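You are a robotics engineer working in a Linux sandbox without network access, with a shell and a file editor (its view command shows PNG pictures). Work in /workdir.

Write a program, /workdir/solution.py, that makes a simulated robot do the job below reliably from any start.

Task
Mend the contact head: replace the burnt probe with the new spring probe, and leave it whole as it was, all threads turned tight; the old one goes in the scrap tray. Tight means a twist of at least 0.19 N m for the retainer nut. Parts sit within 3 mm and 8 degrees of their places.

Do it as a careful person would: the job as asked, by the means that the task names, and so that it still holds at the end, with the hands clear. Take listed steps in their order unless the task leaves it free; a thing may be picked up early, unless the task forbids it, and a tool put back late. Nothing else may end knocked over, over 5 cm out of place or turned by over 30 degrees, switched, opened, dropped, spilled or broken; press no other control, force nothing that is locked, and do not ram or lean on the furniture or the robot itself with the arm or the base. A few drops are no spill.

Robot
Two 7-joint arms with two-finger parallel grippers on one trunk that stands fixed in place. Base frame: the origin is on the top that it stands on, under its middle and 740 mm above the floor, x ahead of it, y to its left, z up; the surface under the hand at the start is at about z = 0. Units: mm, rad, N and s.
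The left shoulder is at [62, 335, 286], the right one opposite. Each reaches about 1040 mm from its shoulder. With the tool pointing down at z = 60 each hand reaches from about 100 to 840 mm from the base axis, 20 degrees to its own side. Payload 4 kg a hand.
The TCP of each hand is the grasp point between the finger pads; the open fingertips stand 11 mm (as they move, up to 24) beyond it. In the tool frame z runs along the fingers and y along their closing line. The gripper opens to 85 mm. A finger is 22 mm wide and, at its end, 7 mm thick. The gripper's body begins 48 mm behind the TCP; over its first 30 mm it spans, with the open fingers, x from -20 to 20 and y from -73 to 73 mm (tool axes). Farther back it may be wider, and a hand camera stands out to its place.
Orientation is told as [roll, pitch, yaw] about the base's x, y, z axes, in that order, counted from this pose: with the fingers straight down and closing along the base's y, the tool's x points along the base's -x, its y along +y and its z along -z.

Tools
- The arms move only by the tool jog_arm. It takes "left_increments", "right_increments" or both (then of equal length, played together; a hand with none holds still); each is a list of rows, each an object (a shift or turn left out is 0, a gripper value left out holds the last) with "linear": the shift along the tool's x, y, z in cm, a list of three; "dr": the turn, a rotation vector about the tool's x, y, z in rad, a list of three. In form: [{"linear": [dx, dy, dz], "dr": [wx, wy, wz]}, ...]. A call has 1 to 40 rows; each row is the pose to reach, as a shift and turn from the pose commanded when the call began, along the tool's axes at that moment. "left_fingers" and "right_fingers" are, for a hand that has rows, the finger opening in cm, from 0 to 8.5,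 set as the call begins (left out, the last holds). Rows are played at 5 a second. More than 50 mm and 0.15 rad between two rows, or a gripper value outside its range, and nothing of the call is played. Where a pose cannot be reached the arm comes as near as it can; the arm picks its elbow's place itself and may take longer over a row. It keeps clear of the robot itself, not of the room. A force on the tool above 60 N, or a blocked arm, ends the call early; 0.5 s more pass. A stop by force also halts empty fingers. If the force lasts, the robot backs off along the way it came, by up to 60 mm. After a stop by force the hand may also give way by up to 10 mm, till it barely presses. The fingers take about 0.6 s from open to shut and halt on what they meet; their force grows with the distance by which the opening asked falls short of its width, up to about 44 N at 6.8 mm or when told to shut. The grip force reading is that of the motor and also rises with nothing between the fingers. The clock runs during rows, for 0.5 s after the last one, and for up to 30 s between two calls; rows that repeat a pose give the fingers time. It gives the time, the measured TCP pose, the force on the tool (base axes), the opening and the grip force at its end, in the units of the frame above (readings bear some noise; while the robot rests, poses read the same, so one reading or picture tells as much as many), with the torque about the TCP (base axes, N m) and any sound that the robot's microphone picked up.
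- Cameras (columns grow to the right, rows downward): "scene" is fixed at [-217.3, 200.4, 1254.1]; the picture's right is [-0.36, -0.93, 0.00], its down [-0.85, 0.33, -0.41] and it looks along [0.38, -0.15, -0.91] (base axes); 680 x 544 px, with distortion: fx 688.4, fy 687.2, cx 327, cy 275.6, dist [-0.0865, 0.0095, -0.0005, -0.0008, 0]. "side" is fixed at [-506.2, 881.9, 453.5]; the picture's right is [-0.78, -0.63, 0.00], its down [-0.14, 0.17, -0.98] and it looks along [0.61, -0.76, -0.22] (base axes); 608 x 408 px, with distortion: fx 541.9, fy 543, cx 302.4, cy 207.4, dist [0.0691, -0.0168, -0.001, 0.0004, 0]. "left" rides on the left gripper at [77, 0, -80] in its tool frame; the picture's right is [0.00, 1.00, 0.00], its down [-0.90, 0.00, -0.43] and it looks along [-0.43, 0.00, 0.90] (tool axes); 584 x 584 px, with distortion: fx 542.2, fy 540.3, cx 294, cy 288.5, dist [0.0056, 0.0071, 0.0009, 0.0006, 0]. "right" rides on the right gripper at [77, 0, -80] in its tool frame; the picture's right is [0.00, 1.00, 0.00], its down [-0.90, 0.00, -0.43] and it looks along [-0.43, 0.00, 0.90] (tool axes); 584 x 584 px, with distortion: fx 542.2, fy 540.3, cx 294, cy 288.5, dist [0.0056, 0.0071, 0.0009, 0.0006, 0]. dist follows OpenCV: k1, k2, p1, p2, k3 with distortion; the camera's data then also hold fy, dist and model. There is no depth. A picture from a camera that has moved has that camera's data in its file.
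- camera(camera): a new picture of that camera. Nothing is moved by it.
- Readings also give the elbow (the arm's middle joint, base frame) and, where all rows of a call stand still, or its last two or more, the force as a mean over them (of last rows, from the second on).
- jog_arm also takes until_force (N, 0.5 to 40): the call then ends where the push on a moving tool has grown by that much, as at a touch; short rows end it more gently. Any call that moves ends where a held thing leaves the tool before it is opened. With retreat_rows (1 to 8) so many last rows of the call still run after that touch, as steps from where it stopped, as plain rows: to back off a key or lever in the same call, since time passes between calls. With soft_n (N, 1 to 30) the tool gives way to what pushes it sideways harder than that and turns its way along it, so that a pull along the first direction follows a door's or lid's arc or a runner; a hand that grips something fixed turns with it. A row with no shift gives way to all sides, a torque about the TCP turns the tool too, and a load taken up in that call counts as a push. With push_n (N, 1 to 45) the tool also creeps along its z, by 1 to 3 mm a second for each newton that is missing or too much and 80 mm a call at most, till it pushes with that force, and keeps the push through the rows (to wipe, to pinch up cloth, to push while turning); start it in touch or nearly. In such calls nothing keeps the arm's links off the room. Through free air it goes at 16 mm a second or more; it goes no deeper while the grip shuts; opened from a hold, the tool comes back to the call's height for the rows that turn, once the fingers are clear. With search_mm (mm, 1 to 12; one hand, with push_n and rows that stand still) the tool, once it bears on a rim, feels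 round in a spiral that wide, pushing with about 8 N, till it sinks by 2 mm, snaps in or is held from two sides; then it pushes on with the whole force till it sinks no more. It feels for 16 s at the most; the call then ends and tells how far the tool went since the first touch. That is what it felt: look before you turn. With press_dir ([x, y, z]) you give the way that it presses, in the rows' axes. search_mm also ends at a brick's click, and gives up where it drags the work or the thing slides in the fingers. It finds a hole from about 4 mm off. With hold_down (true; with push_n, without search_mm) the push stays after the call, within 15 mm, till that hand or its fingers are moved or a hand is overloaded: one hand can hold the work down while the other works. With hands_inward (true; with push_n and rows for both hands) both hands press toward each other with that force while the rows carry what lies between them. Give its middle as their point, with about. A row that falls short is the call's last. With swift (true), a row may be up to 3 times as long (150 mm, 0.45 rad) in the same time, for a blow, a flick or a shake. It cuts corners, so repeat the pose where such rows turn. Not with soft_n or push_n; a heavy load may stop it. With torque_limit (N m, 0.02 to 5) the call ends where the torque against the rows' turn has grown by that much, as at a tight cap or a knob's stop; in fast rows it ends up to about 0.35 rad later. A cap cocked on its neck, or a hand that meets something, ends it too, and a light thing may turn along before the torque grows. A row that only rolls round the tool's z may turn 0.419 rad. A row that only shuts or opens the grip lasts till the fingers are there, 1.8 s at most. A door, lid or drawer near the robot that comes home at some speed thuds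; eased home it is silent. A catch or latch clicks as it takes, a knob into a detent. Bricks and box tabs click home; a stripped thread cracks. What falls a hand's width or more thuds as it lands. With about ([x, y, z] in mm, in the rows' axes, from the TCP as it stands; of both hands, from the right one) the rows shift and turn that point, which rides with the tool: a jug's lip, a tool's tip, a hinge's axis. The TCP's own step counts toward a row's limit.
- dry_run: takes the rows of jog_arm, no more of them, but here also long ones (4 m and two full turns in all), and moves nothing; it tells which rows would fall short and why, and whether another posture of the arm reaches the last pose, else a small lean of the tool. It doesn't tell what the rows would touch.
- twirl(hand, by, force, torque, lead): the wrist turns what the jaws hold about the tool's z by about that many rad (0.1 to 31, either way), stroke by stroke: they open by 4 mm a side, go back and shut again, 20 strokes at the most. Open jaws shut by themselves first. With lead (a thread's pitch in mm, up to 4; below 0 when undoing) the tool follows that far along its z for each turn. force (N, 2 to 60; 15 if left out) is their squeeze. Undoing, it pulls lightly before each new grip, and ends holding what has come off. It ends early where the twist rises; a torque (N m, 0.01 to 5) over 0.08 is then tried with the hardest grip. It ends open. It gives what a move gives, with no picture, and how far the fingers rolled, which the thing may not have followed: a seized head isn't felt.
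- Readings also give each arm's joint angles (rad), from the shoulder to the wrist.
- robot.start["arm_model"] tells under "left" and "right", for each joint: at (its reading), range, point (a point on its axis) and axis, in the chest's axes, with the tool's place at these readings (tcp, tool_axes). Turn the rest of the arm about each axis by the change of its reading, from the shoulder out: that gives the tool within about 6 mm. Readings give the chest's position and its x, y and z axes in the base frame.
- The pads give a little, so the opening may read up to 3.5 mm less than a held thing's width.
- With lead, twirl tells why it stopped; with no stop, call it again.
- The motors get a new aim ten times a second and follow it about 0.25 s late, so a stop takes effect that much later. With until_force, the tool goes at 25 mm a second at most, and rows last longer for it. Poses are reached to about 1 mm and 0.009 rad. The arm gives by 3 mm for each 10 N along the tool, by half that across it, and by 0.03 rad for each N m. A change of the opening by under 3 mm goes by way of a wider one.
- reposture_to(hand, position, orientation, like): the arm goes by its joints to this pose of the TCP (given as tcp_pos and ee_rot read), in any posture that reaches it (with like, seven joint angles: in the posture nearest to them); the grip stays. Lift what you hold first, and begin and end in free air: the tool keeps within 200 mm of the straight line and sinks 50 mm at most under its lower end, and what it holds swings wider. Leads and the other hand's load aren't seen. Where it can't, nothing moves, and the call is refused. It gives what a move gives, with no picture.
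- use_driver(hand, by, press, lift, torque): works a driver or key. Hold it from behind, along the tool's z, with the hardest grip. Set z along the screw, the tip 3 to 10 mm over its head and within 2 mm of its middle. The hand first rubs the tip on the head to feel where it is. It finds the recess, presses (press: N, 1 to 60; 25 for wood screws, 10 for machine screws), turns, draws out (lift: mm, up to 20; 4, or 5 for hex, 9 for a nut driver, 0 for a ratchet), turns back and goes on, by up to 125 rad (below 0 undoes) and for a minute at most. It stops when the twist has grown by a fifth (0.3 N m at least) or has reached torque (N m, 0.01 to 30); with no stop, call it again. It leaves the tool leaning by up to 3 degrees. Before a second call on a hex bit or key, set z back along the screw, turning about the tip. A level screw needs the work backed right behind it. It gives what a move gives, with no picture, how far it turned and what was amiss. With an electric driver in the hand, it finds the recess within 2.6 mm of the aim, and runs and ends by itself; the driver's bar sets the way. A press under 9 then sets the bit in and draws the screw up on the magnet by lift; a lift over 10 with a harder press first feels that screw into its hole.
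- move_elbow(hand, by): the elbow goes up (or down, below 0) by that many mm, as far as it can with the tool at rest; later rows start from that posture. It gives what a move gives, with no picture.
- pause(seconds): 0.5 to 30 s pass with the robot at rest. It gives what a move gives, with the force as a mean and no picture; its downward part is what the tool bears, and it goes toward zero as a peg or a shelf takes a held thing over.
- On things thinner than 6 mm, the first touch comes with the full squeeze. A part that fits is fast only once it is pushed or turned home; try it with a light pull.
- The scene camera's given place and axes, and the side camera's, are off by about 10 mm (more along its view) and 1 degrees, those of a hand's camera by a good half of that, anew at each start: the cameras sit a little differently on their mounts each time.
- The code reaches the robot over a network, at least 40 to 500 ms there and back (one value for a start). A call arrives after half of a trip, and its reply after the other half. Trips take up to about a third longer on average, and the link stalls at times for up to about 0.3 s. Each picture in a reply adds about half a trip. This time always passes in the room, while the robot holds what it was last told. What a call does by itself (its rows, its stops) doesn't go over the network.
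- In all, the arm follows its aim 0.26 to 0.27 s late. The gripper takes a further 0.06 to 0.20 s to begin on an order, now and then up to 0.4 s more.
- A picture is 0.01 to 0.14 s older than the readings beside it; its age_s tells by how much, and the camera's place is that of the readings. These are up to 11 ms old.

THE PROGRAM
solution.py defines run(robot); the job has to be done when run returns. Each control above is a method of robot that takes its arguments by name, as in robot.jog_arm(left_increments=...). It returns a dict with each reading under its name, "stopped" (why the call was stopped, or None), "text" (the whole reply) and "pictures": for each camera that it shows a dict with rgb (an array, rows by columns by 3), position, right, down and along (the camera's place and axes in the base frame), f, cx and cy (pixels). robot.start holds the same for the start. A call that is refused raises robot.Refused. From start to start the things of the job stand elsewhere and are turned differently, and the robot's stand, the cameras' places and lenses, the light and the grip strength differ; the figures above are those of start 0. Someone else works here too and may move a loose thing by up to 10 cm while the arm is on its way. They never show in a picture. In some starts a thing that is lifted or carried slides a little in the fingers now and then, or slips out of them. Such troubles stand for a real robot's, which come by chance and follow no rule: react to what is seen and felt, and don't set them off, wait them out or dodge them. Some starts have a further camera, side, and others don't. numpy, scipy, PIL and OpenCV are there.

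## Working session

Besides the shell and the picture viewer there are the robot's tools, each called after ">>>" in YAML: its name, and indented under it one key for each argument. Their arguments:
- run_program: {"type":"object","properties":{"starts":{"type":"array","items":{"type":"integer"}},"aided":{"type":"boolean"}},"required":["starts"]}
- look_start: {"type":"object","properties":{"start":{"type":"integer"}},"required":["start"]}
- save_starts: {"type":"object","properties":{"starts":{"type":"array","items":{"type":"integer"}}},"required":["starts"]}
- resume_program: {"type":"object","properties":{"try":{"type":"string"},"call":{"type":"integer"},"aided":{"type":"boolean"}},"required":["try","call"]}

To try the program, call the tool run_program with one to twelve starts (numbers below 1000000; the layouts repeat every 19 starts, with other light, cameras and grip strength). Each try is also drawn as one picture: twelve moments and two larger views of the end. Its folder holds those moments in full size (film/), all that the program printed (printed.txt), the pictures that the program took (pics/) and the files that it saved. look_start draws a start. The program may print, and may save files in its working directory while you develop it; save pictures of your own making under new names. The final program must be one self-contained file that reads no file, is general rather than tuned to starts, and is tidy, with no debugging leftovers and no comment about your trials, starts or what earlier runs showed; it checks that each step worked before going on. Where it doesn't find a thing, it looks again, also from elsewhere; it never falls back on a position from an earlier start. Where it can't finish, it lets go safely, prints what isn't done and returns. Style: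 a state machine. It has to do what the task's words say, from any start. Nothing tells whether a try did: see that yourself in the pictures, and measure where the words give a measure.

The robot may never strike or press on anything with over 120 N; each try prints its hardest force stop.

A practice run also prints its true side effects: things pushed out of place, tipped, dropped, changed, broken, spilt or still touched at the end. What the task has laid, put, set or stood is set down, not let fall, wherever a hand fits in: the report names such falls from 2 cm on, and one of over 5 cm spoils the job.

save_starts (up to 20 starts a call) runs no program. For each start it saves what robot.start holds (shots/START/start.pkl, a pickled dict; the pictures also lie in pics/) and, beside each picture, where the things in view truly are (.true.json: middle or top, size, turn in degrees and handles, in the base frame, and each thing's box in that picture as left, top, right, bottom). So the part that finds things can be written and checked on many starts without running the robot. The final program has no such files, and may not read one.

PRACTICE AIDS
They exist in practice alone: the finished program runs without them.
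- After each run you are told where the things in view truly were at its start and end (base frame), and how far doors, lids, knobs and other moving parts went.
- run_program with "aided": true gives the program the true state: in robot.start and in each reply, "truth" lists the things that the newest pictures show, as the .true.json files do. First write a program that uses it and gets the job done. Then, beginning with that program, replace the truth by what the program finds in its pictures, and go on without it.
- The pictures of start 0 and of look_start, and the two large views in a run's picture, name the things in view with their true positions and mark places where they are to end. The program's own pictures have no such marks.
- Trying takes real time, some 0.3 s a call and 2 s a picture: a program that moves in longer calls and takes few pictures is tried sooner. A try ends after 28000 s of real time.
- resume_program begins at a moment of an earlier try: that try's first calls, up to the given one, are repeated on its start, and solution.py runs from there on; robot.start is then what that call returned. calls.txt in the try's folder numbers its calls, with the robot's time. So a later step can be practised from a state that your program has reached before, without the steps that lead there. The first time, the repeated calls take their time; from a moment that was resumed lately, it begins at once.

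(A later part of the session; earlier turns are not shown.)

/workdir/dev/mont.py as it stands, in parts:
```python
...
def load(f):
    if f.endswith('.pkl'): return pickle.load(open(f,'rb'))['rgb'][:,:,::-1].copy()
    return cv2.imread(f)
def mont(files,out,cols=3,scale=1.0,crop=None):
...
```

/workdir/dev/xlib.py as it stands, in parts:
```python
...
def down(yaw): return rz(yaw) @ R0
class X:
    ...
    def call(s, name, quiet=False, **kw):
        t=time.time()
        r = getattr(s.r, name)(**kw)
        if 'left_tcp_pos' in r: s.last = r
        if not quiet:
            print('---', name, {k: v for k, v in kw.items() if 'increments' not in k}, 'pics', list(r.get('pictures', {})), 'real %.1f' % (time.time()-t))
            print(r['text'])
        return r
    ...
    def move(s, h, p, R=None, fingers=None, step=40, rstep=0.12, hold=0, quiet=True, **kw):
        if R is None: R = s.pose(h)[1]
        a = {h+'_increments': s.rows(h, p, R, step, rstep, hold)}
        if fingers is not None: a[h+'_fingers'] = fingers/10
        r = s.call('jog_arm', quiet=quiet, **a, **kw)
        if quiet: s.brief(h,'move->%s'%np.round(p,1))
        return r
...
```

>>> resume_program:
  try: "004_start9"
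  call: 71
  aided: true

```text
start 9: the program ran to its end; ended at 391 s after 61 calls; force stops 0; side effects: none; picture: runs/005_start9/film.png
truly, at the start (base frame, mm): spring probe middle [418.0, -10.0, 55.0], turned 0.0 degrees; spring probe middle [444.0, -10.0, 55.0], turned 0.0 degrees; spring probe middle [219.0, -92.0, 23.0], turned 57.0 degrees; spring probe middle [522.0, -10.0, 55.0], turned 0.0 degrees; probe retainer middle [470.0, -10.0, 67.0], turned 0.0 degrees; retainer nut middle [470.0, -10.0, 83.0], turned 0.0 degrees; probe guard middle [470.0, -10.0, 71.0], turned 0.0 degrees; burnt probe middle [496.0, -10.0, 55.0], turned 0.0 degrees; scrap tray top [720.0, 10.0, 4.0], turned 0.0 degrees; leaflet middle [445.0, 209.0, 133.0], turned -1.0 degrees; spares block middle [260.0, -10.0, 8.0], turned 0.0 degrees; scrap tray middle [720.0, 10.0, 15.0], turned 0.0 degrees
truly, at the end (base frame, mm): spring probe middle [418.0, -10.0, 55.0], turned 0.0 degrees; spring probe middle [444.0, -10.0, 55.0], turned -1.0 degrees; spring probe middle [219.0, -92.0, 23.0], turned 57.0 degrees; spring probe middle [522.0, -10.0, 55.0], turned 0.0 degrees; probe retainer middle [440.0, -201.0, 5.0], turned 0.0 degrees; retainer nut middle [470.0, -121.0, 12.0], turned -113.0 degrees; probe guard middle [569.0, -160.0, 31.0], turned 0.0 degrees; burnt probe middle [701.0, -1.0, 27.0], turned 0.0 degrees; scrap tray top [720.0, 10.0, 4.0], turned 0.0 degrees; spares block middle [260.0, -10.0, 8.0], turned 0.0 degrees; leaflet middle [445.0, 209.0, 133.0], turned -1.0 degrees

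grip 30 right t 367.1 p [700.5, -0.2, 48.8] rot [-0.002, -0.002, 0.005] F [-0.9, -0.3, -0.6] M [-0.02, 0.0, 0.04] w 30.3 g 0.0 q [0.408, 1.349, -0.492, 0.342, 0.483, 1.489, 2.58] stop None
move->[700   0 140] right t 369.0 p [700.8, -0.9, 130.0] rot [0.009, -0.002, 0.0] F [-0.1, 0.1, 0.0] M [0.0, 0.0, 0.01] w 30.3 g 0.1 q [0.468, 1.361, -0.478, 0.019, 0.469, 1.759, 2.663] stop None
    T spring probe [418.0, -10.0, 55.0] 0.0 0 [32.0, 78.0]
    T spring probe [444.0, -10.0, 55.0] -1.0 0 [32.0, 78.0]
    T spring probe [219.0, -92.0, 23.0] 57.0 0 [0.0, 46.0]
    T spring probe [522.0, -10.0, 55.0] 0.0 0 [32.0, 78.0]
    T probe retainer [440.0, -201.0, 5.0] 0.0 0 [0.0, 10.0]
    T retainer nut [470.0, -121.0, 12.0] -113.0 0 [0.0, 23.0]
    T probe guard [569.0, -160.0, 31.0] 0.0 0 [0.0, 62.0]
    T burnt probe [701.0, -1.0, 27.0] 0.0 0 [4.0, 50.0]
move->[470. -10. 150.] right t 372.8 p [467.9, -9.2, 151.4] rot [-0.005, -0.002, -0.003] F [0.4, 0.0, 0.7] M [0.02, -0.01, 0.01] w 84.5 g 0.1 q [0.351, 0.712, -0.552, 1.463, 0.403, 1.086, 2.154] stop None
move->[508.5 -10.  105.4] right t 374.0 p [510.6, -10.7, 104.4] rot [0.0, 0.007, -0.003] F [-0.2, 0.6, 0.7] M [-0.01, 0.01, 0.0] w 84.5 g 0.1 q [0.332, 0.84, -0.525, 1.375, 0.44, 1.051, 2.204] stop None
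move->[530.9 -10.   94.8] right t 376.0 p [529.3, -9.3, 94.3] rot [0.002, 0.436, 0.005] F [-0.6, 0.2, 0.8] M [0.0, -0.07, -0.03] w 84.5 g 0.1 q [0.321, 1.19, -0.588, 0.726, 0.278, 1.669, 2.457] stop None
move->[496.  -22.5 105.4] right t 380.1 p [496.6, -21.7, 105.4] rot [0.002, 0.005, -1.578] F [-0.4, 0.3, 0.5] M [-0.02, 0.01, 0.01] w 84.5 g 0.0 q [0.524, 0.735, -0.148, 1.471, 0.119, 0.939, 0.86] stop None
move->[219. -92. 153.] right t 382.9 p [219.0, -94.5, 154.3] rot [0.002, -0.002, -1.565] F [-0.1, 0.3, 1.0] M [0.0, 0.01, -0.01] w 84.5 g 0.0 q [0.747, 0.195, -0.264, 2.231, 0.08, 0.724, 0.51] stop None
move->[ 219.  -104.5   78.4] right t 384.1 p [218.6, -102.6, 79.4] rot [-0.005, -0.006, -1.566] F [0.5, -0.2, 0.7] M [0.0, 0.02, 0.04] w 84.5 g 0.0 q [0.82, 0.384, -0.169, 2.353, 0.152, 0.421, 0.457] stop None
move->[206.5 -92.   78.4] right t 388.3 p [206.7, -92.6, 77.3] rot [-0.007, 0.0, 3.133] F [0.0, 0.1, -0.4] M [-0.01, -0.03, 0.01] w 84.5 g 0.0 q [1.218, 0.382, 0.265, 2.374, -0.26, 0.407, -0.74] stop None
move->[234.6 -92.   77.6] right t 390.5 p [234.6, -92.4, 77.3] rot [0.003, -0.498, 3.142] F [0.0, 0.9, 0.0] M [-0.02, 0.0, 0.01] w 84.5 g 0.1 q [0.703, 0.634, 0.098, 2.007, -0.408, 0.969, -0.3] stop None
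```

```bash
cd /workdir/runs/005_start9; cat printed.txt | cut -c1-200 | grep -v '^left' | grep -v 'T spring\|chest\|T retainer\|T probe g' | head -38; tail -62 calls.txt | tr '\n' ';' ; python3 ../../dev/mont.py x00*.pkl x01[01]*.pkl -c 4 -s 0.85;  python3 ../../dev/mont.py x01[2-9]*.pkl x02*.pkl -c 4 -s 0.85 -o /workdir/v/m2.png
```

```text
move->[470. -10. 140.] right t 295.9 p [471.2, -9.6, 141.3] rot [0.005, 0.007, 0.007] F [0.3, 0.0, 0.1] M [0.01, -0.01, -0.03] w 45.2 g 0.0 q [0.232, 0.796, -0.771, 1.461, 0.574, 1.124, 2.046] stop No
move->[470. -10.  84.] right t 297.9 p [470.0, -9.8, 82.7] rot [-0.005, -0.002, -0.005] F [0.1, -1.3, 0.0] M [0.0, -0.01, -0.02] w 45.2 g 0.0 q [0.267, 0.866, -0.71, 1.527, 0.641, 0.995, 1.974] stop N
grip 0 right t 299.3 p [470.0, -9.8, 82.9] rot [-0.005, -0.002, -0.005] F [-0.1, 0.2, -0.1] M [0.01, 0.03, 0.0] w 24.2 g 35.6 q [0.265, 0.866, -0.71, 1.527, 0.641, 0.995, 1.974] stop None
move->[470. -10. 104.] right t 302.8 p [469.3, -9.5, 104.5] rot [0.0, -0.002, 0.0] F [1.4, -0.4, -0.7] M [0.03, 0.02, 0.02] w 24.2 g 35.3 q [0.253, 0.836, -0.733, 1.511, 0.618, 1.035, 1.997] stop None
move->[470. -10. 140.] right t 304.5 p [470.5, -12.5, 139.5] rot [-0.002, -0.002, 0.0] F [-0.1, 0.0, 0.3] M [-0.01, -0.03, -0.01] w 24.2 g 35.8 q [0.234, 0.789, -0.763, 1.475, 0.581, 1.112, 2.032] sto
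    T probe retainer [471.0, -12.0, 124.0] 0.0 0 [119.0, 129.0]
    T burnt probe [496.0, -10.0, 55.0] -1.0 0 [32.0, 78.0]
move->[ 440. -200.  140.] right t 308.2 p [440.5, -198.1, 139.9] rot [0.005, 0.0, 0.0] F [0.6, -0.1, -0.1] M [0.03, -0.01, -0.01] w 24.2 g 35.7 q [-0.255, 0.593, -0.852, 1.887, 0.553, 0.915, 2.278] st
move->[ 440. -200.   35.] right t 310.3 p [439.0, -201.4, 35.0] rot [0.0, 0.002, 0.002] F [-0.7, 1.0, 0.0] M [-0.07, 0.0, 0.0] w 24.2 g 36.1 q [-0.12, 0.766, -0.654, 1.99, 0.77, 0.651, 2.101] stop Non
move->[ 440. -200.   15.] right t 312.6 p [439.8, -200.5, 24.0] rot [-0.004, 0.0, 0.002] F [1.0, -0.1, 1.2] M [0.0, -0.03, -0.02] w 24.2 g 35.9 q [-0.099, 0.787, -0.63, 1.991, 0.794, 0.628, 2.079] sto
grip 45 right t 313.8 p [439.8, -200.4, 24.0] rot [-0.004, 0.0, 0.002] F [0.9, 0.0, 0.1] M [0.0, 0.0, 0.02] w 45.3 g 0.1 q [-0.099, 0.787, -0.63, 1.991, 0.794, 0.628, 2.079] stop None
move->[ 440. -200.  120.] right t 315.7 p [439.4, -200.0, 121.6] rot [0.005, -0.004, 0.002] F [1.2, 0.4, 0.5] M [-0.04, 0.05, 0.02] w 45.3 g 0.0 q [-0.243, 0.62, -0.829, 1.918, 0.593, 0.864, 2.248] st
move->[470. -10. 150.] right t 318.4 p [470.1, -10.4, 148.9] rot [-0.004, 0.005, -0.005] F [-0.5, 0.1, -0.7] M [-0.01, 0.03, -0.02] w 85.0 g 0.1 q [0.234, 0.785, -0.777, 1.452, 0.574, 1.145, 2.032] st
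move->[473.9 -10.  123.5] right t 319.3 p [475.0, -10.8, 123.6] rot [0.0, 0.002, 0.005] F [0.3, -0.1, -0.3] M [0.02, 0.01, 0.01] w 85.0 g 0.1 q [0.237, 0.822, -0.757, 1.475, 0.602, 1.089, 2.028] stop 
move->[504.8 -10.  114.8] right t 321.6 p [505.6, -8.3, 113.7] rot [0.005, 0.436, -0.002] F [0.2, -0.4, -0.7] M [0.0, 0.04, -0.02] w 85.0 g 0.1 q [0.251, 1.159, -0.798, 0.85, 0.414, 1.648, 2.327] stop
move->[470.  -13.9 123.5] right t 325.8 p [468.9, -15.1, 124.7] rot [-0.002, -0.004, -1.569] F [1.0, -0.2, -0.1] M [0.01, -0.02, -0.02] w 85.0 g 0.2 q [0.449, 0.702, -0.347, 1.51, 0.271, 0.981, 0.702]
move->[470.  -44.8 114.8] right t 327.9 p [470.7, -44.2, 114.2] rot [0.001, 0.438, -1.571] F [-0.1, -0.7, 0.5] M [0.03, 0.01, -0.02] w 85.0 g 0.1 q [-0.082, 0.71, -0.674, 1.827, 0.044, 0.531, 1.114] s
move->[466.1 -10.  123.5] right t 332.0 p [465.0, -9.2, 123.6] rot [-0.002, 0.002, 3.136] F [0.7, 0.6, -0.1] M [0.0, 0.01, 0.03] w 85.0 g 0.0 q [0.756, 0.668, 0.148, 1.529, -0.113, 0.951, -0.579] stop
move->[470.   -6.1 123.5] right t 336.1 p [470.8, -6.9, 123.3] rot [0.002, -0.002, 1.576] F [0.0, -0.2, -0.6] M [0.01, 0.01, 0.02] w 85.0 g 0.1 q [0.983, 0.723, 0.545, 1.515, -0.417, 1.023, -1.894] st
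move->[470.  -35.  119.2] right t 338.1 p [470.0, -34.8, 119.4] rot [-0.002, -0.4, 1.572] F [-0.1, -0.5, 0.1] M [-0.02, 0.04, -0.02] w 85.0 g 0.1 q [0.606, 0.595, 0.298, 1.822, -0.822, 0.773, -1.323] 
move->[496. -10. 130.] right t 342.3 p [495.5, -10.0, 130.0] rot [0.002, -0.002, -3.14] F [-0.8, -0.1, 0.1] M [0.0, 0.0, 0.01] w 30.3 g 0.0 q [0.728, 0.71, 0.168, 1.421, -0.127, 1.025, -0.531] stop No
move->[496. -10. 130.] right t 348.5 p [496.3, -10.3, 129.2] rot [0.004, -0.002, -0.002] F [-0.3, 1.0, 0.7] M [0.02, -0.03, -0.04] w 30.3 g 0.0 q [0.29, 0.803, -0.628, 1.407, 0.496, 1.087, 2.14] stop 
move->[496. -10.  76.] right t 350.5 p [495.6, -10.1, 76.5] rot [0.0, 0.007, -0.003] F [0.9, -0.8, -0.4] M [-0.02, 0.01, -0.04] w 30.3 g 0.0 q [0.305, 0.878, -0.595, 1.447, 0.536, 0.986, 2.107] stop N
grip 0 right t 352.4 p [496.0, -10.1, 77.0] rot [0.002, 0.007, -0.003] F [0.5, -0.1, 0.5] M [-0.02, -0.04, 0.02] w 11.8 g 35.7 q [0.304, 0.876, -0.595, 1.447, 0.536, 0.986, 2.107] stop None
move->[496. -10.  96.] right t 355.6 p [495.2, -9.2, 95.9] rot [-0.004, -0.007, 0.005] F [0.2, -0.6, 0.1] M [0.01, -0.05, -0.03] w 11.8 g 35.9 q [0.307, 0.845, -0.604, 1.44, 0.531, 1.019, 2.112] stop 
move->[496. -10. 140.] right t 357.5 p [497.5, -10.9, 140.4] rot [-0.002, 0.005, -0.004] F [0.1, -0.1, 0.1] M [-0.02, 0.01, 0.01] w 11.8 g 36.0 q [0.286, 0.798, -0.637, 1.379, 0.487, 1.129, 2.149] sto
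    T probe retainer [440.0, -201.0, 5.0] 0.0 0 [0.0, 10.0]
    T burnt probe [498.0, -11.0, 118.0] -1.0 1 [95.0, 141.0]
move->[700   0 140] right t 361.6 p [697.5, 0.3, 139.8] rot [0.002, -0.003, -0.002] F [0.2, 0.1, 0.3] M [0.03, 0.02, 0.02] w 11.8 g 35.7 q [0.468, 1.337, -0.546, 0.052, 0.541, 1.756, 2.646] stop None
move->[700   0  60] right t 363.4 p [700.7, 1.4, 60.2] rot [-0.002, -0.002, 0.005] F [0.5, -0.2, -1.0] M [-0.01, 0.0, 0.0] w 11.8 g 36.7 q [0.417, 1.347, -0.494, 0.305, 0.483, 1.524, 2.587] stop None
move->[700   0  35] right t 365.7 p [700.6, -0.4, 48.9] rot [-0.002, -0.002, 0.005] F [-0.2, -0.4, -0.5] M [0.01, 0.05, 0.02] w 11.8 g 36.0 q [0.407, 1.349, -0.492, 0.342, 0.483, 1.489, 2.58] stop sto
grip 30 right t 367.1 p [700.5, -0.2, 48.8] rot [-0.002, -0.002, 0.005] F [-0.9, -0.3, -0.6] M [-0.02, 0.0, 0.04] w 30.3 g 0.0 q [0.408, 1.349, -0.492, 0.342, 0.483, 1.489, 2.58] stop None
move->[700   0 140] right t 369.0 p [700.8, -0.9, 130.0] rot [0.009, -0.002, 0.0] F [-0.1, 0.1, 0.0] M [0.0, 0.0, 0.01] w 30.3 g 0.1 q [0.468, 1.361, -0.478, 0.019, 0.469, 1.759, 2.663] stop None
    T probe retainer [440.0, -201.0, 5.0] 0.0 0 [0.0, 10.0]
    T burnt probe [701.0, -1.0, 27.0] 0.0 0 [4.0, 50.0]
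move->[470. -10. 150.] right t 372.8 p [467.9, -9.2, 151.4] rot [-0.005, -0.002, -0.003] F [0.4, 0.0, 0.7] M [0.02, -0.01, 0.01] w 84.5 g 0.1 q [0.351, 0.712, -0.552, 1.463, 0.403, 1.086, 2.154] stop 
move->[508.5 -10.  105.4] right t 374.0 p [510.6, -10.7, 104.4] rot [0.0, 0.007, -0.003] F [-0.2, 0.6, 0.7] M [-0.01, 0.01, 0.0] w 84.5 g 0.1 q [0.332, 0.84, -0.525, 1.375, 0.44, 1.051, 2.204] stop No
move->[530.9 -10.   94.8] right t 376.0 p [529.3, -9.3, 94.3] rot [0.002, 0.436, 0.005] F [-0.6, 0.2, 0.8] M [0.0, -0.07, -0.03] w 84.5 g 0.1 q [0.321, 1.19, -0.588, 0.726, 0.278, 1.669, 2.457] stop N
71 290.9 s camera;72 292.3 s pause;73 295.9 s jog_arm;74 297.9 s jog_arm;75 299.3 s jog_arm;76 299.6 s camera;77 302.8 s jog_arm;78 304.5 s jog_arm;79 304.8 s camera;80 305.2 s camera;81 308.2 s jog_arm;82 310.3 s jog_arm;83 312.6 s jog_arm;84 313.8 s jog_arm;85 315.7 s jog_arm;86 316.0 s camera;87 318.4 s jog_arm;88 319.3 s jog_arm;89 319.7 s camera;90 321.6 s jog_arm;91 321.9 s camera;92 325.8 s jog_arm;93 326.0 s camera;94 327.9 s jog_arm;95 328.2 s camera;96 332.0 s jog_arm;97 332.3 s camera;98 336.1 s jog_arm;99 336.4 s camera;100 338.1 s jog_arm;101 338.4 s camera;102 342.3 s jog_arm;103 348.5 s jog_arm;104 350.5 s jog_arm;105 350.8 s camera;106 352.4 s jog_arm;107 352.6 s camera;108 355.6 s jog_arm;109 357.5 s jog_arm;110 357.7 s camera;111 358.2 s camera;112 361.6 s jog_arm;113 363.4 s jog_arm;114 365.7 s jog_arm;115 367.1 s jog_arm;116 369.0 s jog_arm;117 369.3 s camera;118 369.8 s camera;119 372.8 s jog_arm;120 374.0 s jog_arm;121 374.2 s camera;122 376.0 s jog_arm;123 376.3 s camera;124 380.1 s jog_arm;125 380.4 s camera;126 382.9 s jog_arm;127 384.1 s jog_arm;128 384.5 s camera;129 388.3 s jog_arm;130 388.6 s camera;131 390.5 s jog_arm;132 390.8 s camera;Traceback (most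 recent call last):
  File "/workdir/runs/005_start9/../../dev/mont.py", line 22, in <module>
    a=a.parse_args(); mont(a.files,a.o,a.c,a.s,a.crop)
                      ~~~~^^^^^^^^^^^^^^^^^^^^^^^^^^^^
  File "/workdir/runs/005_start9/../../dev/mont.py", line 8, in mont
    im=load(f) if isinstance(f,str) else f
       ~~~~^^^
  File "/workdir/runs/005_start9/../../dev/mont.py", line 3, in load
    if f.endswith('.pkl'): return pickle.load(open(f,'rb'))['rgb'][:,:,::-1].copy()
                                              ~~~~^^^^^^^^
FileNotFoundError: [Errno 2] No such file or directory: 'x02*.pkl'
```

View /workdir/v/m.png

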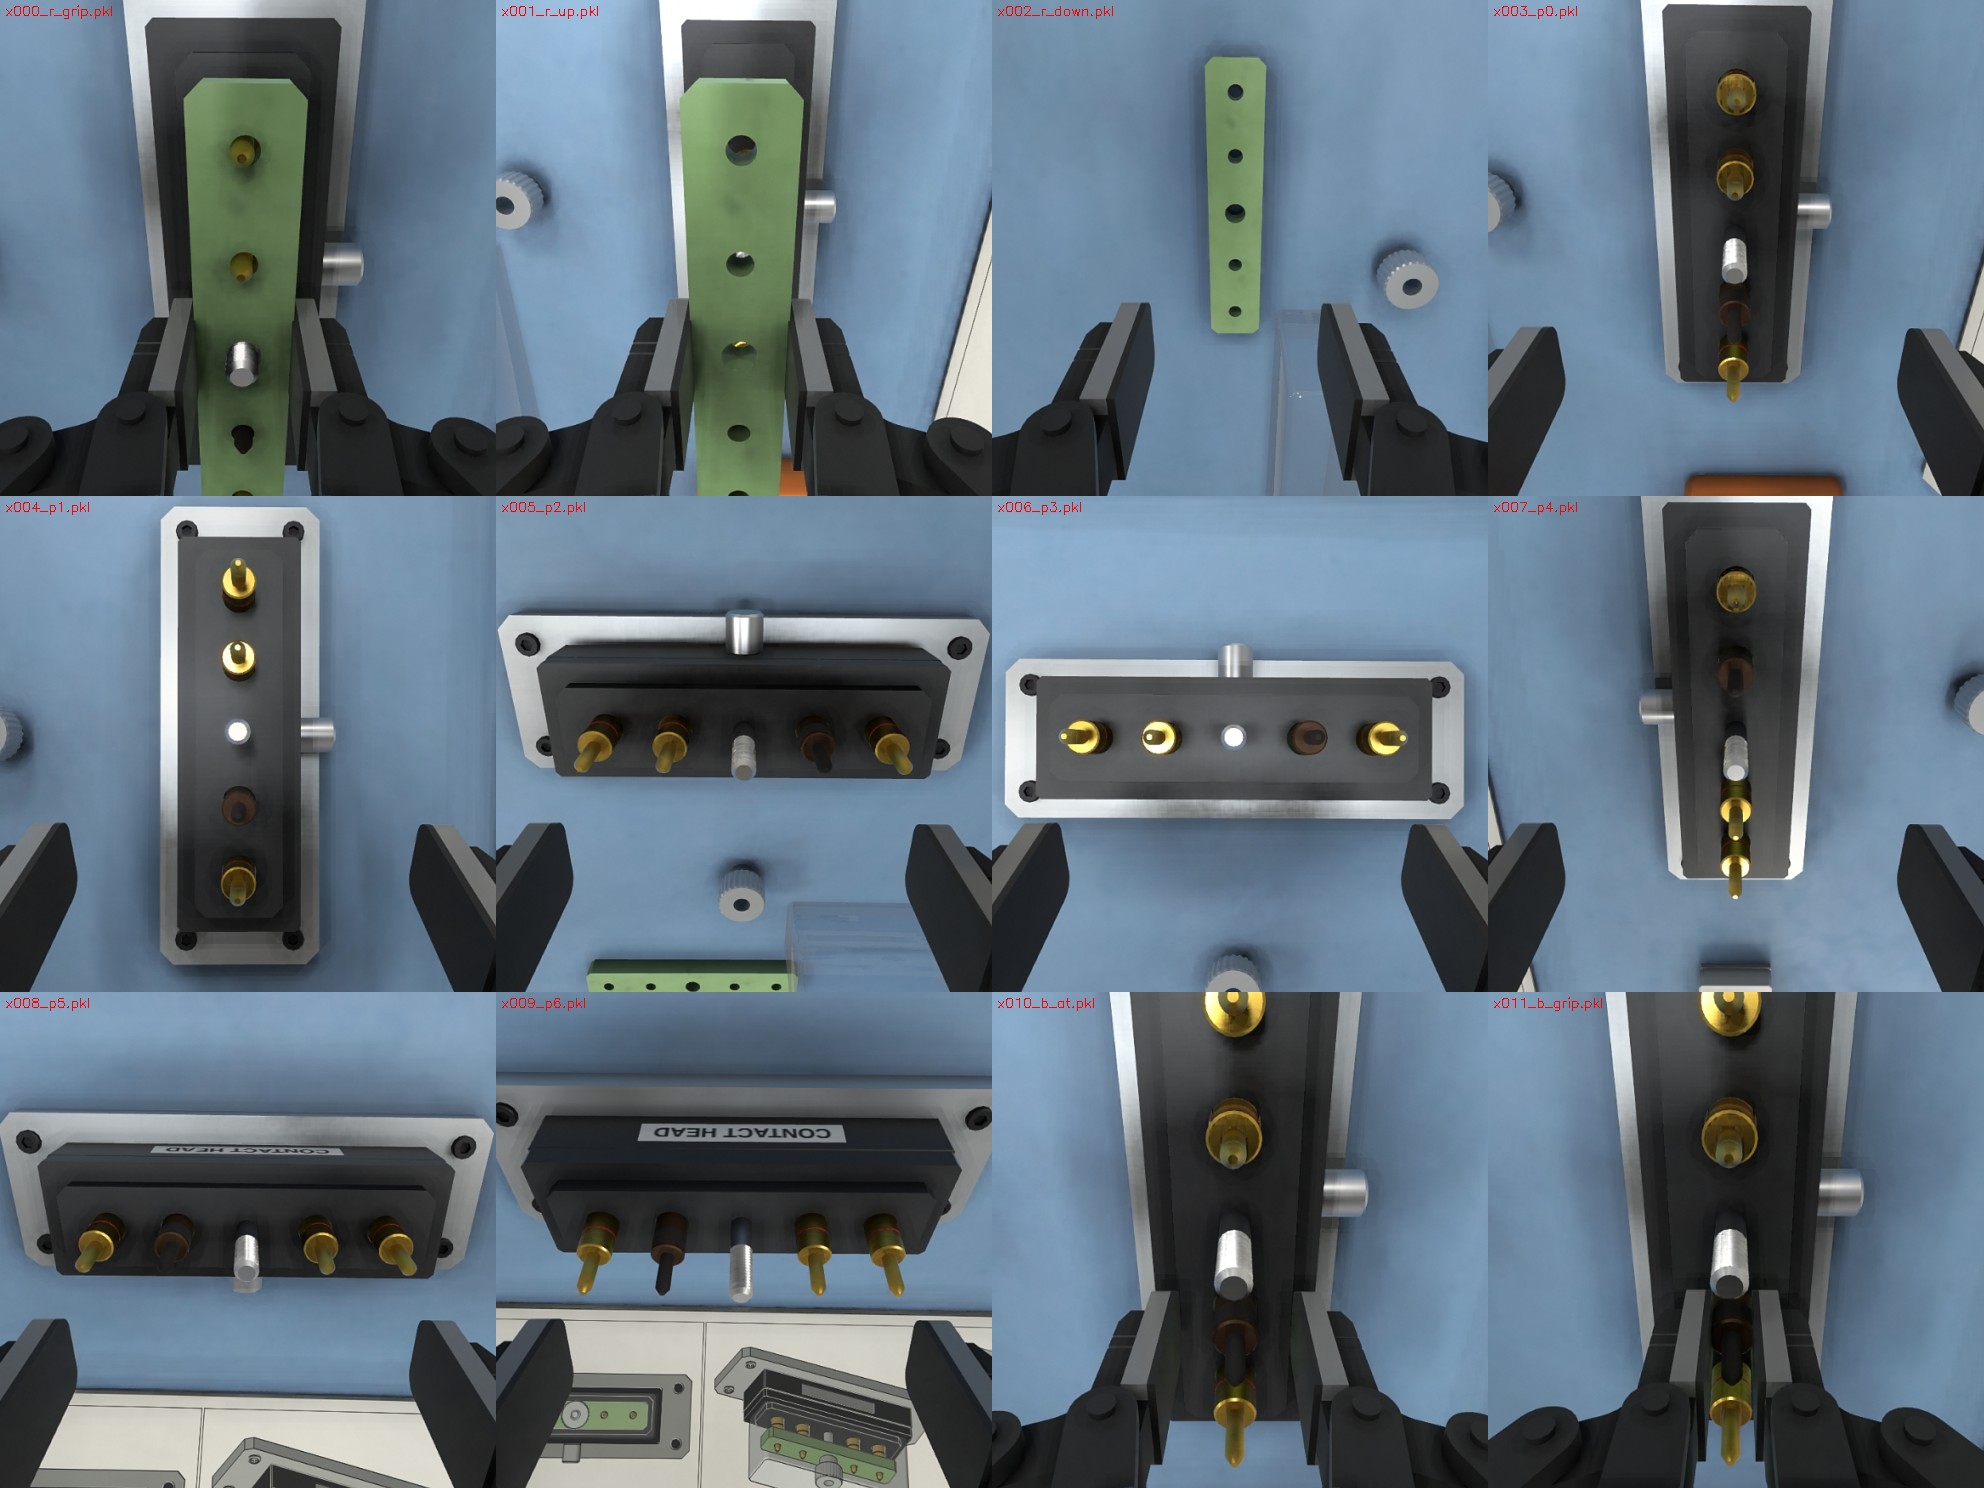

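View /workdir/v/m2.png

```text
The path /workdir/v/m2.png does not exist. Please provide a valid path.
```

```bash
cd /workdir/runs/005_start9; python3 ../../dev/mont.py x01[2-9]*.pkl -c 4 -s 0.85 -o /workdir/v/m2.png
```

```text
(no output)
```

View /workdir/v/m2.png

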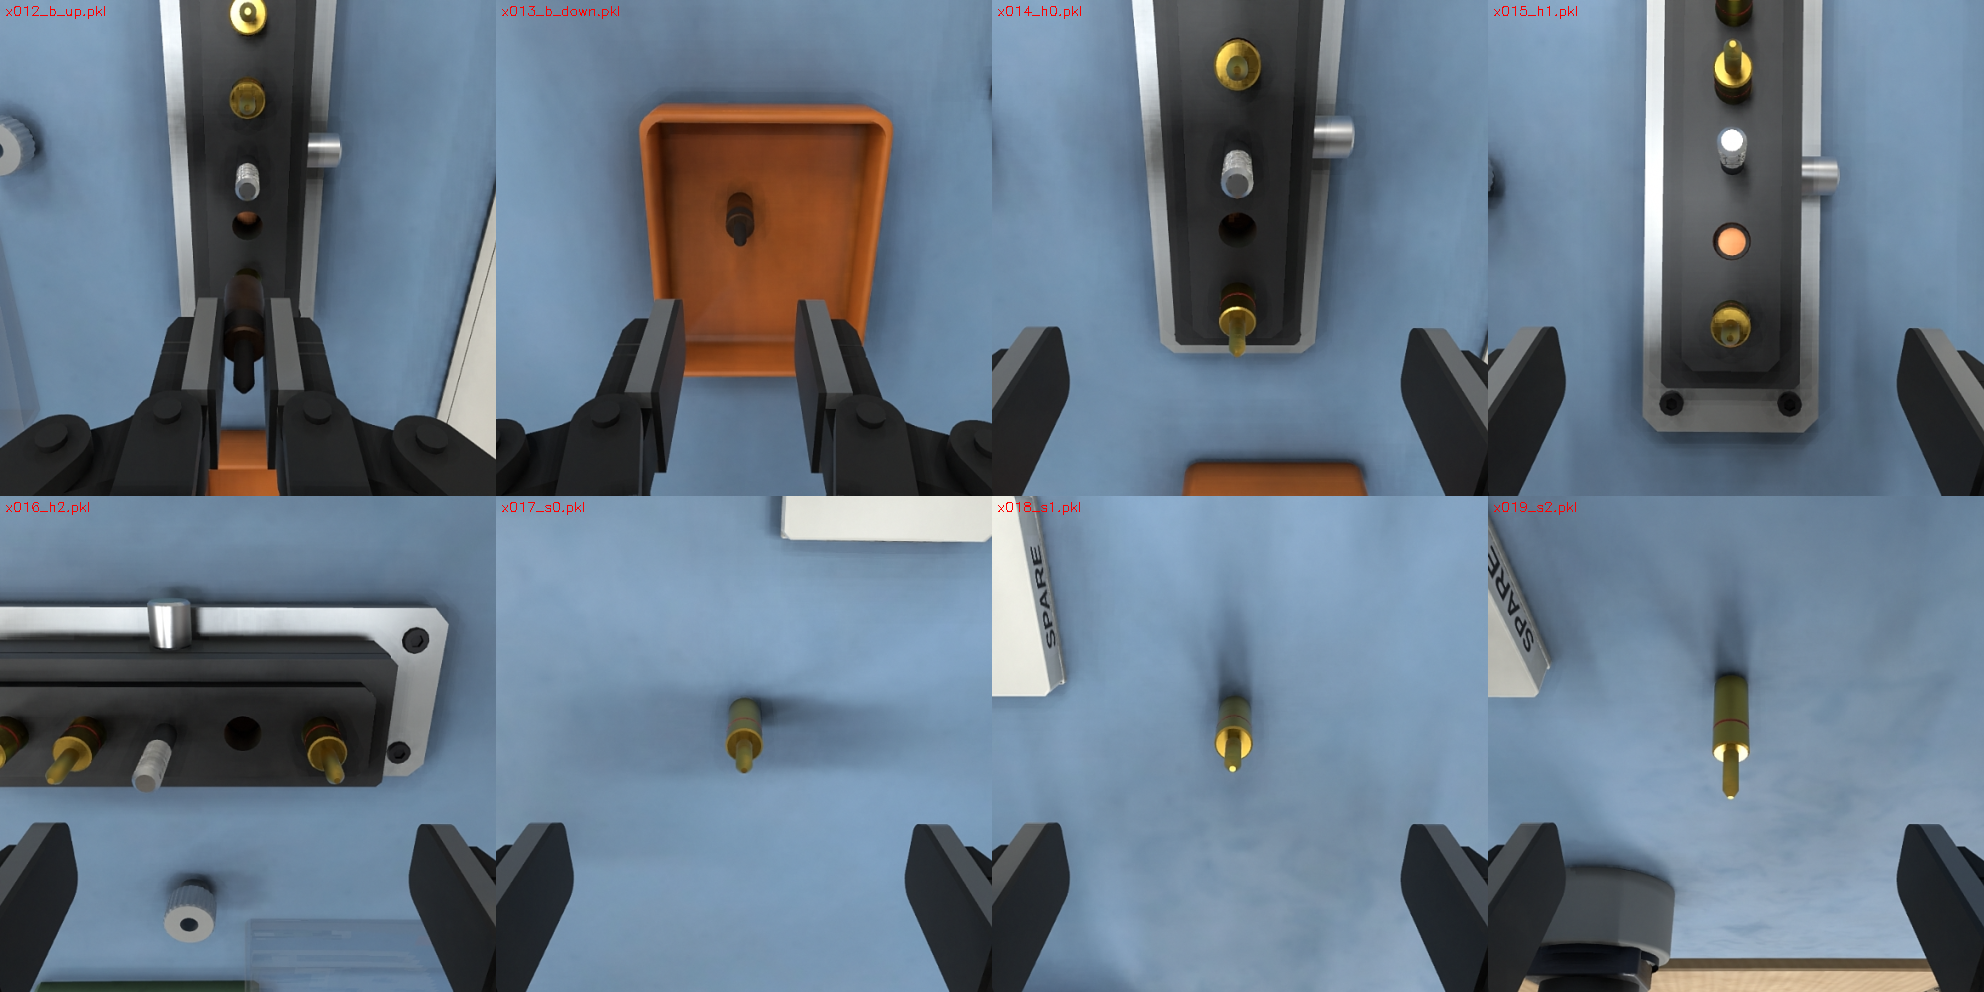

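```bash
cd /workdir; cat > dev/geo.py <<'EOF'
import numpy as np, cv2, pickle, glob
from scipy.spatial.transform import Rotation as Rot
np.set_printoptions(precision=3,suppress=True,linewidth=160)
R0=np.diag([-1.,1,-1])
def K(p): return np.array([[p['f'],0,p['cx']],[0,p['fy'],p['cy']],[0,0,1.]])
def campose(p):
    C=np.array([p['right'],p['down'],p['along']]).T
    return np.array(p['position'],float), Rot.from_matrix(C).as_matrix()
def proj(p,P,pose=None):
    c,C=pose or campose(p)
    Q=(np.atleast_2d(P)-c)@C
    return cv2.projectPoints(Q.astype(float),np.zeros(3),np.zeros(3),K(p),np.array(p['dist'],float))[0].reshape(-1,2)
def rays(p,uv,pose=None):
    c,C=pose or campose(p)
    n=cv2.undistortPoints(np.array(uv,float).reshape(-1,1,2),K(p),np.array(p['dist'],float)).reshape(-1,2)
    return c,np.c_[n,np.ones(len(n))]@C.T
def onplane(p,uv,z,pose=None):
    c,d=rays(p,uv,pose); return c+d*((z-c[2])/d[:,2:3])
def rect(p,z,x0,x1,y0,y1,s,pose=None):
    xs=np.arange(x0,x1,1/s); ys=np.arange(y1,y0,-1/s)
    X,Y=np.meshgrid(xs,ys); uv=proj(p,np.c_[X.ravel(),Y.ravel(),np.full(X.size,z)],pose).astype(np.float32)
    return cv2.remap(p['rgb'],uv[:,0].reshape(X.shape),uv[:,1].reshape(X.shape),cv2.INTER_CUBIC)
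EOF
cat > dev/a1.py <<'EOF'
from geo import *
from mont import mont
fs=['runs/005_start9/x004_p1.pkl','runs/005_start9/x006_p3.pkl','runs/005_start9/x005_p2.pkl','runs/005_start9/x008_p5.pkl']
ims=[]
for f in fs:
    p=pickle.load(open('/workdir/'+f,'rb'))
    im=rect(p,10,470-120,470+120,-10-50,-10+50,4)[:,:,::-1].copy()
    for k in range(-120,121,10): cv2.line(im,(480+4*k,0),(480+4*k,8 if k%50 else 20),(0,0,255),1)
    for k in range(-50,51,10): cv2.line(im,(0,200+4*k),(8 if k%50 else 20,200+4*k),(0,0,255),1)
    ims.append(im)
mont(ims,'/workdir/v/m.png',2)
EOF
cd dev; python3 a1.py
```

```text
(no output)
```

View /workdir/v/m.png

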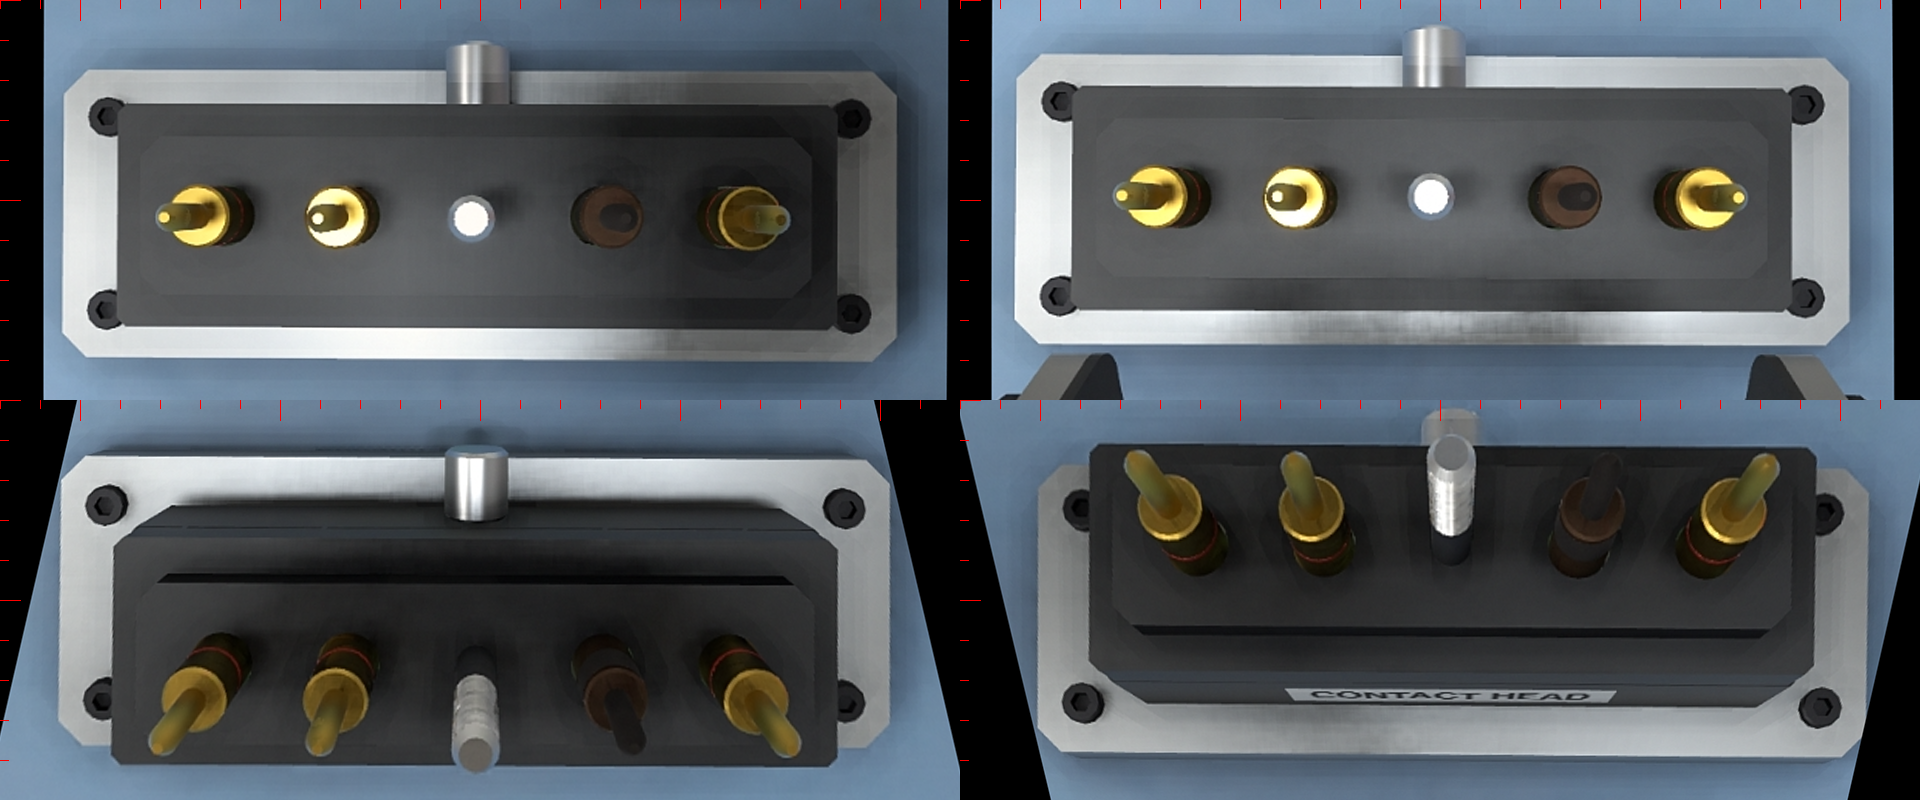

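```bash
cd /workdir/dev; cat > a2.py <<'EOF'
from geo import *
from scipy.optimize import least_squares
from scipy.ndimage import map_coordinates, gaussian_filter
fs=sorted(glob.glob('/workdir/runs/00[2345]_start9/x*.pkl'))
def bolt(p,B):
    s=8
    im=rect(p,B[2],B[0]-14,B[0]+14,B[1]-14,B[1]+14,s).astype(float).mean(2)
    uv=proj(p,B)[0]
    if not (12<uv[0]<572 and 12<uv[1]<572): return None
    g=np.log(gaussian_filter(im,1.5)+10)
    yy,xx=np.mgrid[-56:57,-56:57]; r=np.hypot(xx,yy)/s
    T=np.where((r>3.2)&(r<4.6),-1.,0); T2=np.where((r>5.4)&(r<6.8),1.,0); T=T/-T.sum()+T2/T2.sum()
    sc=cv2.filter2D(g,-1,T)[56:-56,56:-56]; j=np.unravel_index(sc.argmax(),sc.shape); c=np.array([j[1]+56,j[0]+56.])
    if sc.max()<0.6: return None
    a=np.linspace(0,2*np.pi,48,endpoint=False); rr=np.arange(3.5,6.8,0.05)*s
    prof=map_coordinates(gaussian_filter(im,1.),[c[1]+np.outer(np.sin(a),rr),c[0]+np.outer(np.cos(a),rr)],order=1)
    d=np.gradient(prof,axis=1); k=d.argmax(1); ok=d.max(1)>0.5*np.percentile(d.max(1),75)
    if ok.mean()<0.9: return None
    P=c+np.c_[np.cos(a),np.sin(a)]*rr[k][:,None]
    f=least_squares(lambda q:np.hypot(*(P[ok]-q[:2]).T)-q[2],[*c,5*s],loss='soft_l1')
    W=np.array([B[0]-14+f.x[0]/s,B[1]+14-f.x[1]/s,B[2]])
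    return proj(p,W)[0], f.x[2]/s
obs=[];P=[]
for f in fs:
    p=pickle.load(open(f,'rb')); 
    for i,(a,b) in enumerate([(1,1),(1,-1),(-1,1),(-1,-1)]):
        o=bolt(p,np.array([470+93*a,-10+24.5*b,10]))
        if o is not None: obs.append((len(P),a,b,o[0],o[1]))
    p['fn']=f; P.append(p)
print(len(obs), np.mean([o[4] for o in obs]))
Cn=np.array([[0,1,0],[-0.9026,0,-0.4305],[-0.4305,0,0.9026]]).T; cn=np.array([77,0,-80.])
def pose(p,q,mode):
    if mode=='cam':
        c,C=campose(p); R=C@Cn.T; t=c-R@cn
    else:
        l=p['last']; t=np.array(l['right_tcp_pos']); R=Rot.from_euler('xyz',l['right_ee_rot']).as_matrix()@R0
    return t+R@(cn+q[:3]), R@Rot.from_rotvec(q[3:6]/100).as_matrix()@Cn
for mode in ('cam','tcp'):
  for free in (0,1):
    def res(q):
        out=[]
        for k,a,b,uv,_ in obs:
            th=q[11]/100*free
            B=np.array([470+q[9]*free,-10+q[10]*free,q[8]])+Rot.from_euler('z',th).apply([q[6]*a,q[7]*b,0])
            out.append(proj(P[k],B,pose(P[k],q,mode))[0]-uv)
        return np.ravel(out)
    f=least_squares(res,np.r_[np.zeros(6),93,24.5,10,0,0,0],loss='soft_l1')
    r=res(f.x).reshape(-1,2)
    print(mode,free,f.x,'rms',np.sqrt((r**2).mean()),np.median(np.abs(r)))
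    if free:
        for o,e in list(zip(obs,r))[:70:2]: print('   ',P[o[0]]['fn'][14:],o[1],o[2],e)
EOF
python3 a2.py
```

```text
41 5.134370991360072
cam 0 [-5.902  4.805  4.946  0.847  3.202 -0.179 93.848 24.453 -0.073  0.     0.     0.   ] rms 2.225390702339387 1.3170515399484657
cam 1 [-2.698  0.021 -1.594 -0.415  0.943 -1.52  92.146 24.04  11.2    0.799 -1.402  0.912] rms 0.32524903724746923 0.16349684059784408
    002_start9/x001_v0.pkl -1 1 [-0.877  0.136]
    002_start9/x003_v2.pkl 1 -1 [0.12  0.028]
    002_start9/x004_v3.pkl 1 -1 [-0.4    0.147]
    002_start9/x005_v4.pkl 1 -1 [-0.487  0.004]
    002_start9/x006_v5.pkl 1 -1 [-0.035 -0.023]
    002_start9/x007_v6.pkl -1 1 [0.338 0.153]
    002_start9/x008_v7.pkl -1 1 [0.796 0.148]
    002_start9/x009_v8.pkl 1 1 [-0.051 -0.111]
    003_start9/x004_n0.pkl -1 1 [-0.074  0.099]
    003_start9/x006_n2.pkl 1 1 [-0.147  0.184]
    003_start9/x006_n2.pkl -1 1 [-0.119 -0.179]
    003_start9/x009_n_tw.pkl 1 -1 [-0.164  0.264]
    004_start9/x000_n_tw.pkl 1 -1 [ 0.325 -0.399]
    004_start9/x000_n_tw.pkl -1 -1 [-0.178 -0.334]
    004_start9/x001_n_tw.pkl -1 1 [ 0.377 -0.218]
    004_start9/x002_n_up.pkl 1 -1 [0.094 0.34 ]
    004_start9/x002_n_up.pkl -1 -1 [0.136 0.058]
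    004_start9/x006_r1.pkl 1 -1 [-0.985 -0.495]
    005_start9/x005_p2.pkl 1 1 [ 0.344 -0.097]
    005_start9/x008_p5.pkl 1 -1 [-0.029  0.397]
    005_start9/x016_h2.pkl 1 -1 [-0.009  0.262]
tcp 0 [-2.516  1.391 -1.053 -0.195  1.124 -0.801 92.838 24.121  8.512  0.     0.     0.   ] rms 0.7470923965510453 0.3428008166284542
tcp 1 [-2.11   0.615 -2.335 -0.457  0.94  -0.889 92.773 24.132  9.949 -0.047 -0.275  0.012] rms 0.5906863254775858 0.2595161486527928
    002_start9/x001_v0.pkl -1 1 [0.24  0.207]
    002_start9/x003_v2.pkl 1 -1 [-0.45  -0.871]
    002_start9/x004_v3.pkl 1 -1 [-0.109  0.116]
    002_start9/x005_v4.pkl 1 -1 [ 0.381 -0.252]
    002_start9/x006_v5.pkl 1 -1 [-0.544  0.544]
    002_start9/x007_v6.pkl -1 1 [-0.235 -0.229]
    002_start9/x008_v7.pkl -1 1 [0.524 0.47 ]
    002_start9/x009_v8.pkl 1 1 [-0.969  0.108]
    003_start9/x004_n0.pkl -1 1 [-0.088 -0.247]
    003_start9/x006_n2.pkl 1 1 [-0.196  0.23 ]
    003_start9/x006_n2.pkl -1 1 [-0.32   0.479]
    003_start9/x009_n_tw.pkl 1 -1 [-0.762  0.053]
    004_start9/x000_n_tw.pkl 1 -1 [-0.212  0.144]
    004_start9/x000_n_tw.pkl -1 -1 [-0.133  0.722]
    004_start9/x001_n_tw.pkl -1 1 [ 0.132 -0.482]
    004_start9/x002_n_up.pkl 1 -1 [-0.054  0.579]
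    004_start9/x002_n_up.pkl -1 -1 [0.128 0.271]
    004_start9/x006_r1.pkl 1 -1 [-0.762 -0.393]
    005_start9/x005_p2.pkl 1 1 [ 1.437 -2.193]
    005_start9/x008_p5.pkl 1 -1 [0.642 0.448]
    005_start9/x016_h2.pkl 1 -1 [ 0.055 -0.043]
```

```bash
cd /workdir/dev && cat > e5.py <<'EOF'
def run(robot):
    x = X(robot)
    h='right'
    c = np.array([470,-10,0.])
    x.call('pause',quiet=True,seconds=0.5)
    x.move(h,[400,-60,150],down(0),fingers=40)
    def step(d,n=1,w=(0,0,0)):
        r=x.call('jog_arm',quiet=True,right_increments=[{'linear':list(np.array(d)/10.),'dr':list(w)}]*n); print(d,w,n,r['right_tcp_pos'],r['right_ee_rot'],r['right_joint angles'],r['time'])
    for k in range(3): step([0,0,0])
    for k in range(6): step([-0.3,0,0])
    for k in range(6): step([0.3,0,0])
    for k in range(6): step([0,0.3,0])
    for k in range(6): step([0,-0.3,0])
    for k in range(4): step([0,0,5]);
    for k in range(4): step([0,0,-5]);
    for k in range(3): step([0,0,20],4); step([0,0,-20],4)
    for k in range(3): step([0,30,0],4); step([0,-30,0],4)
    for k in range(3): step([0,0,0],1,(0.004,0,0))
EOF
cat xlib.py e5.py > ../solution.py
```

```text
(no output)
```

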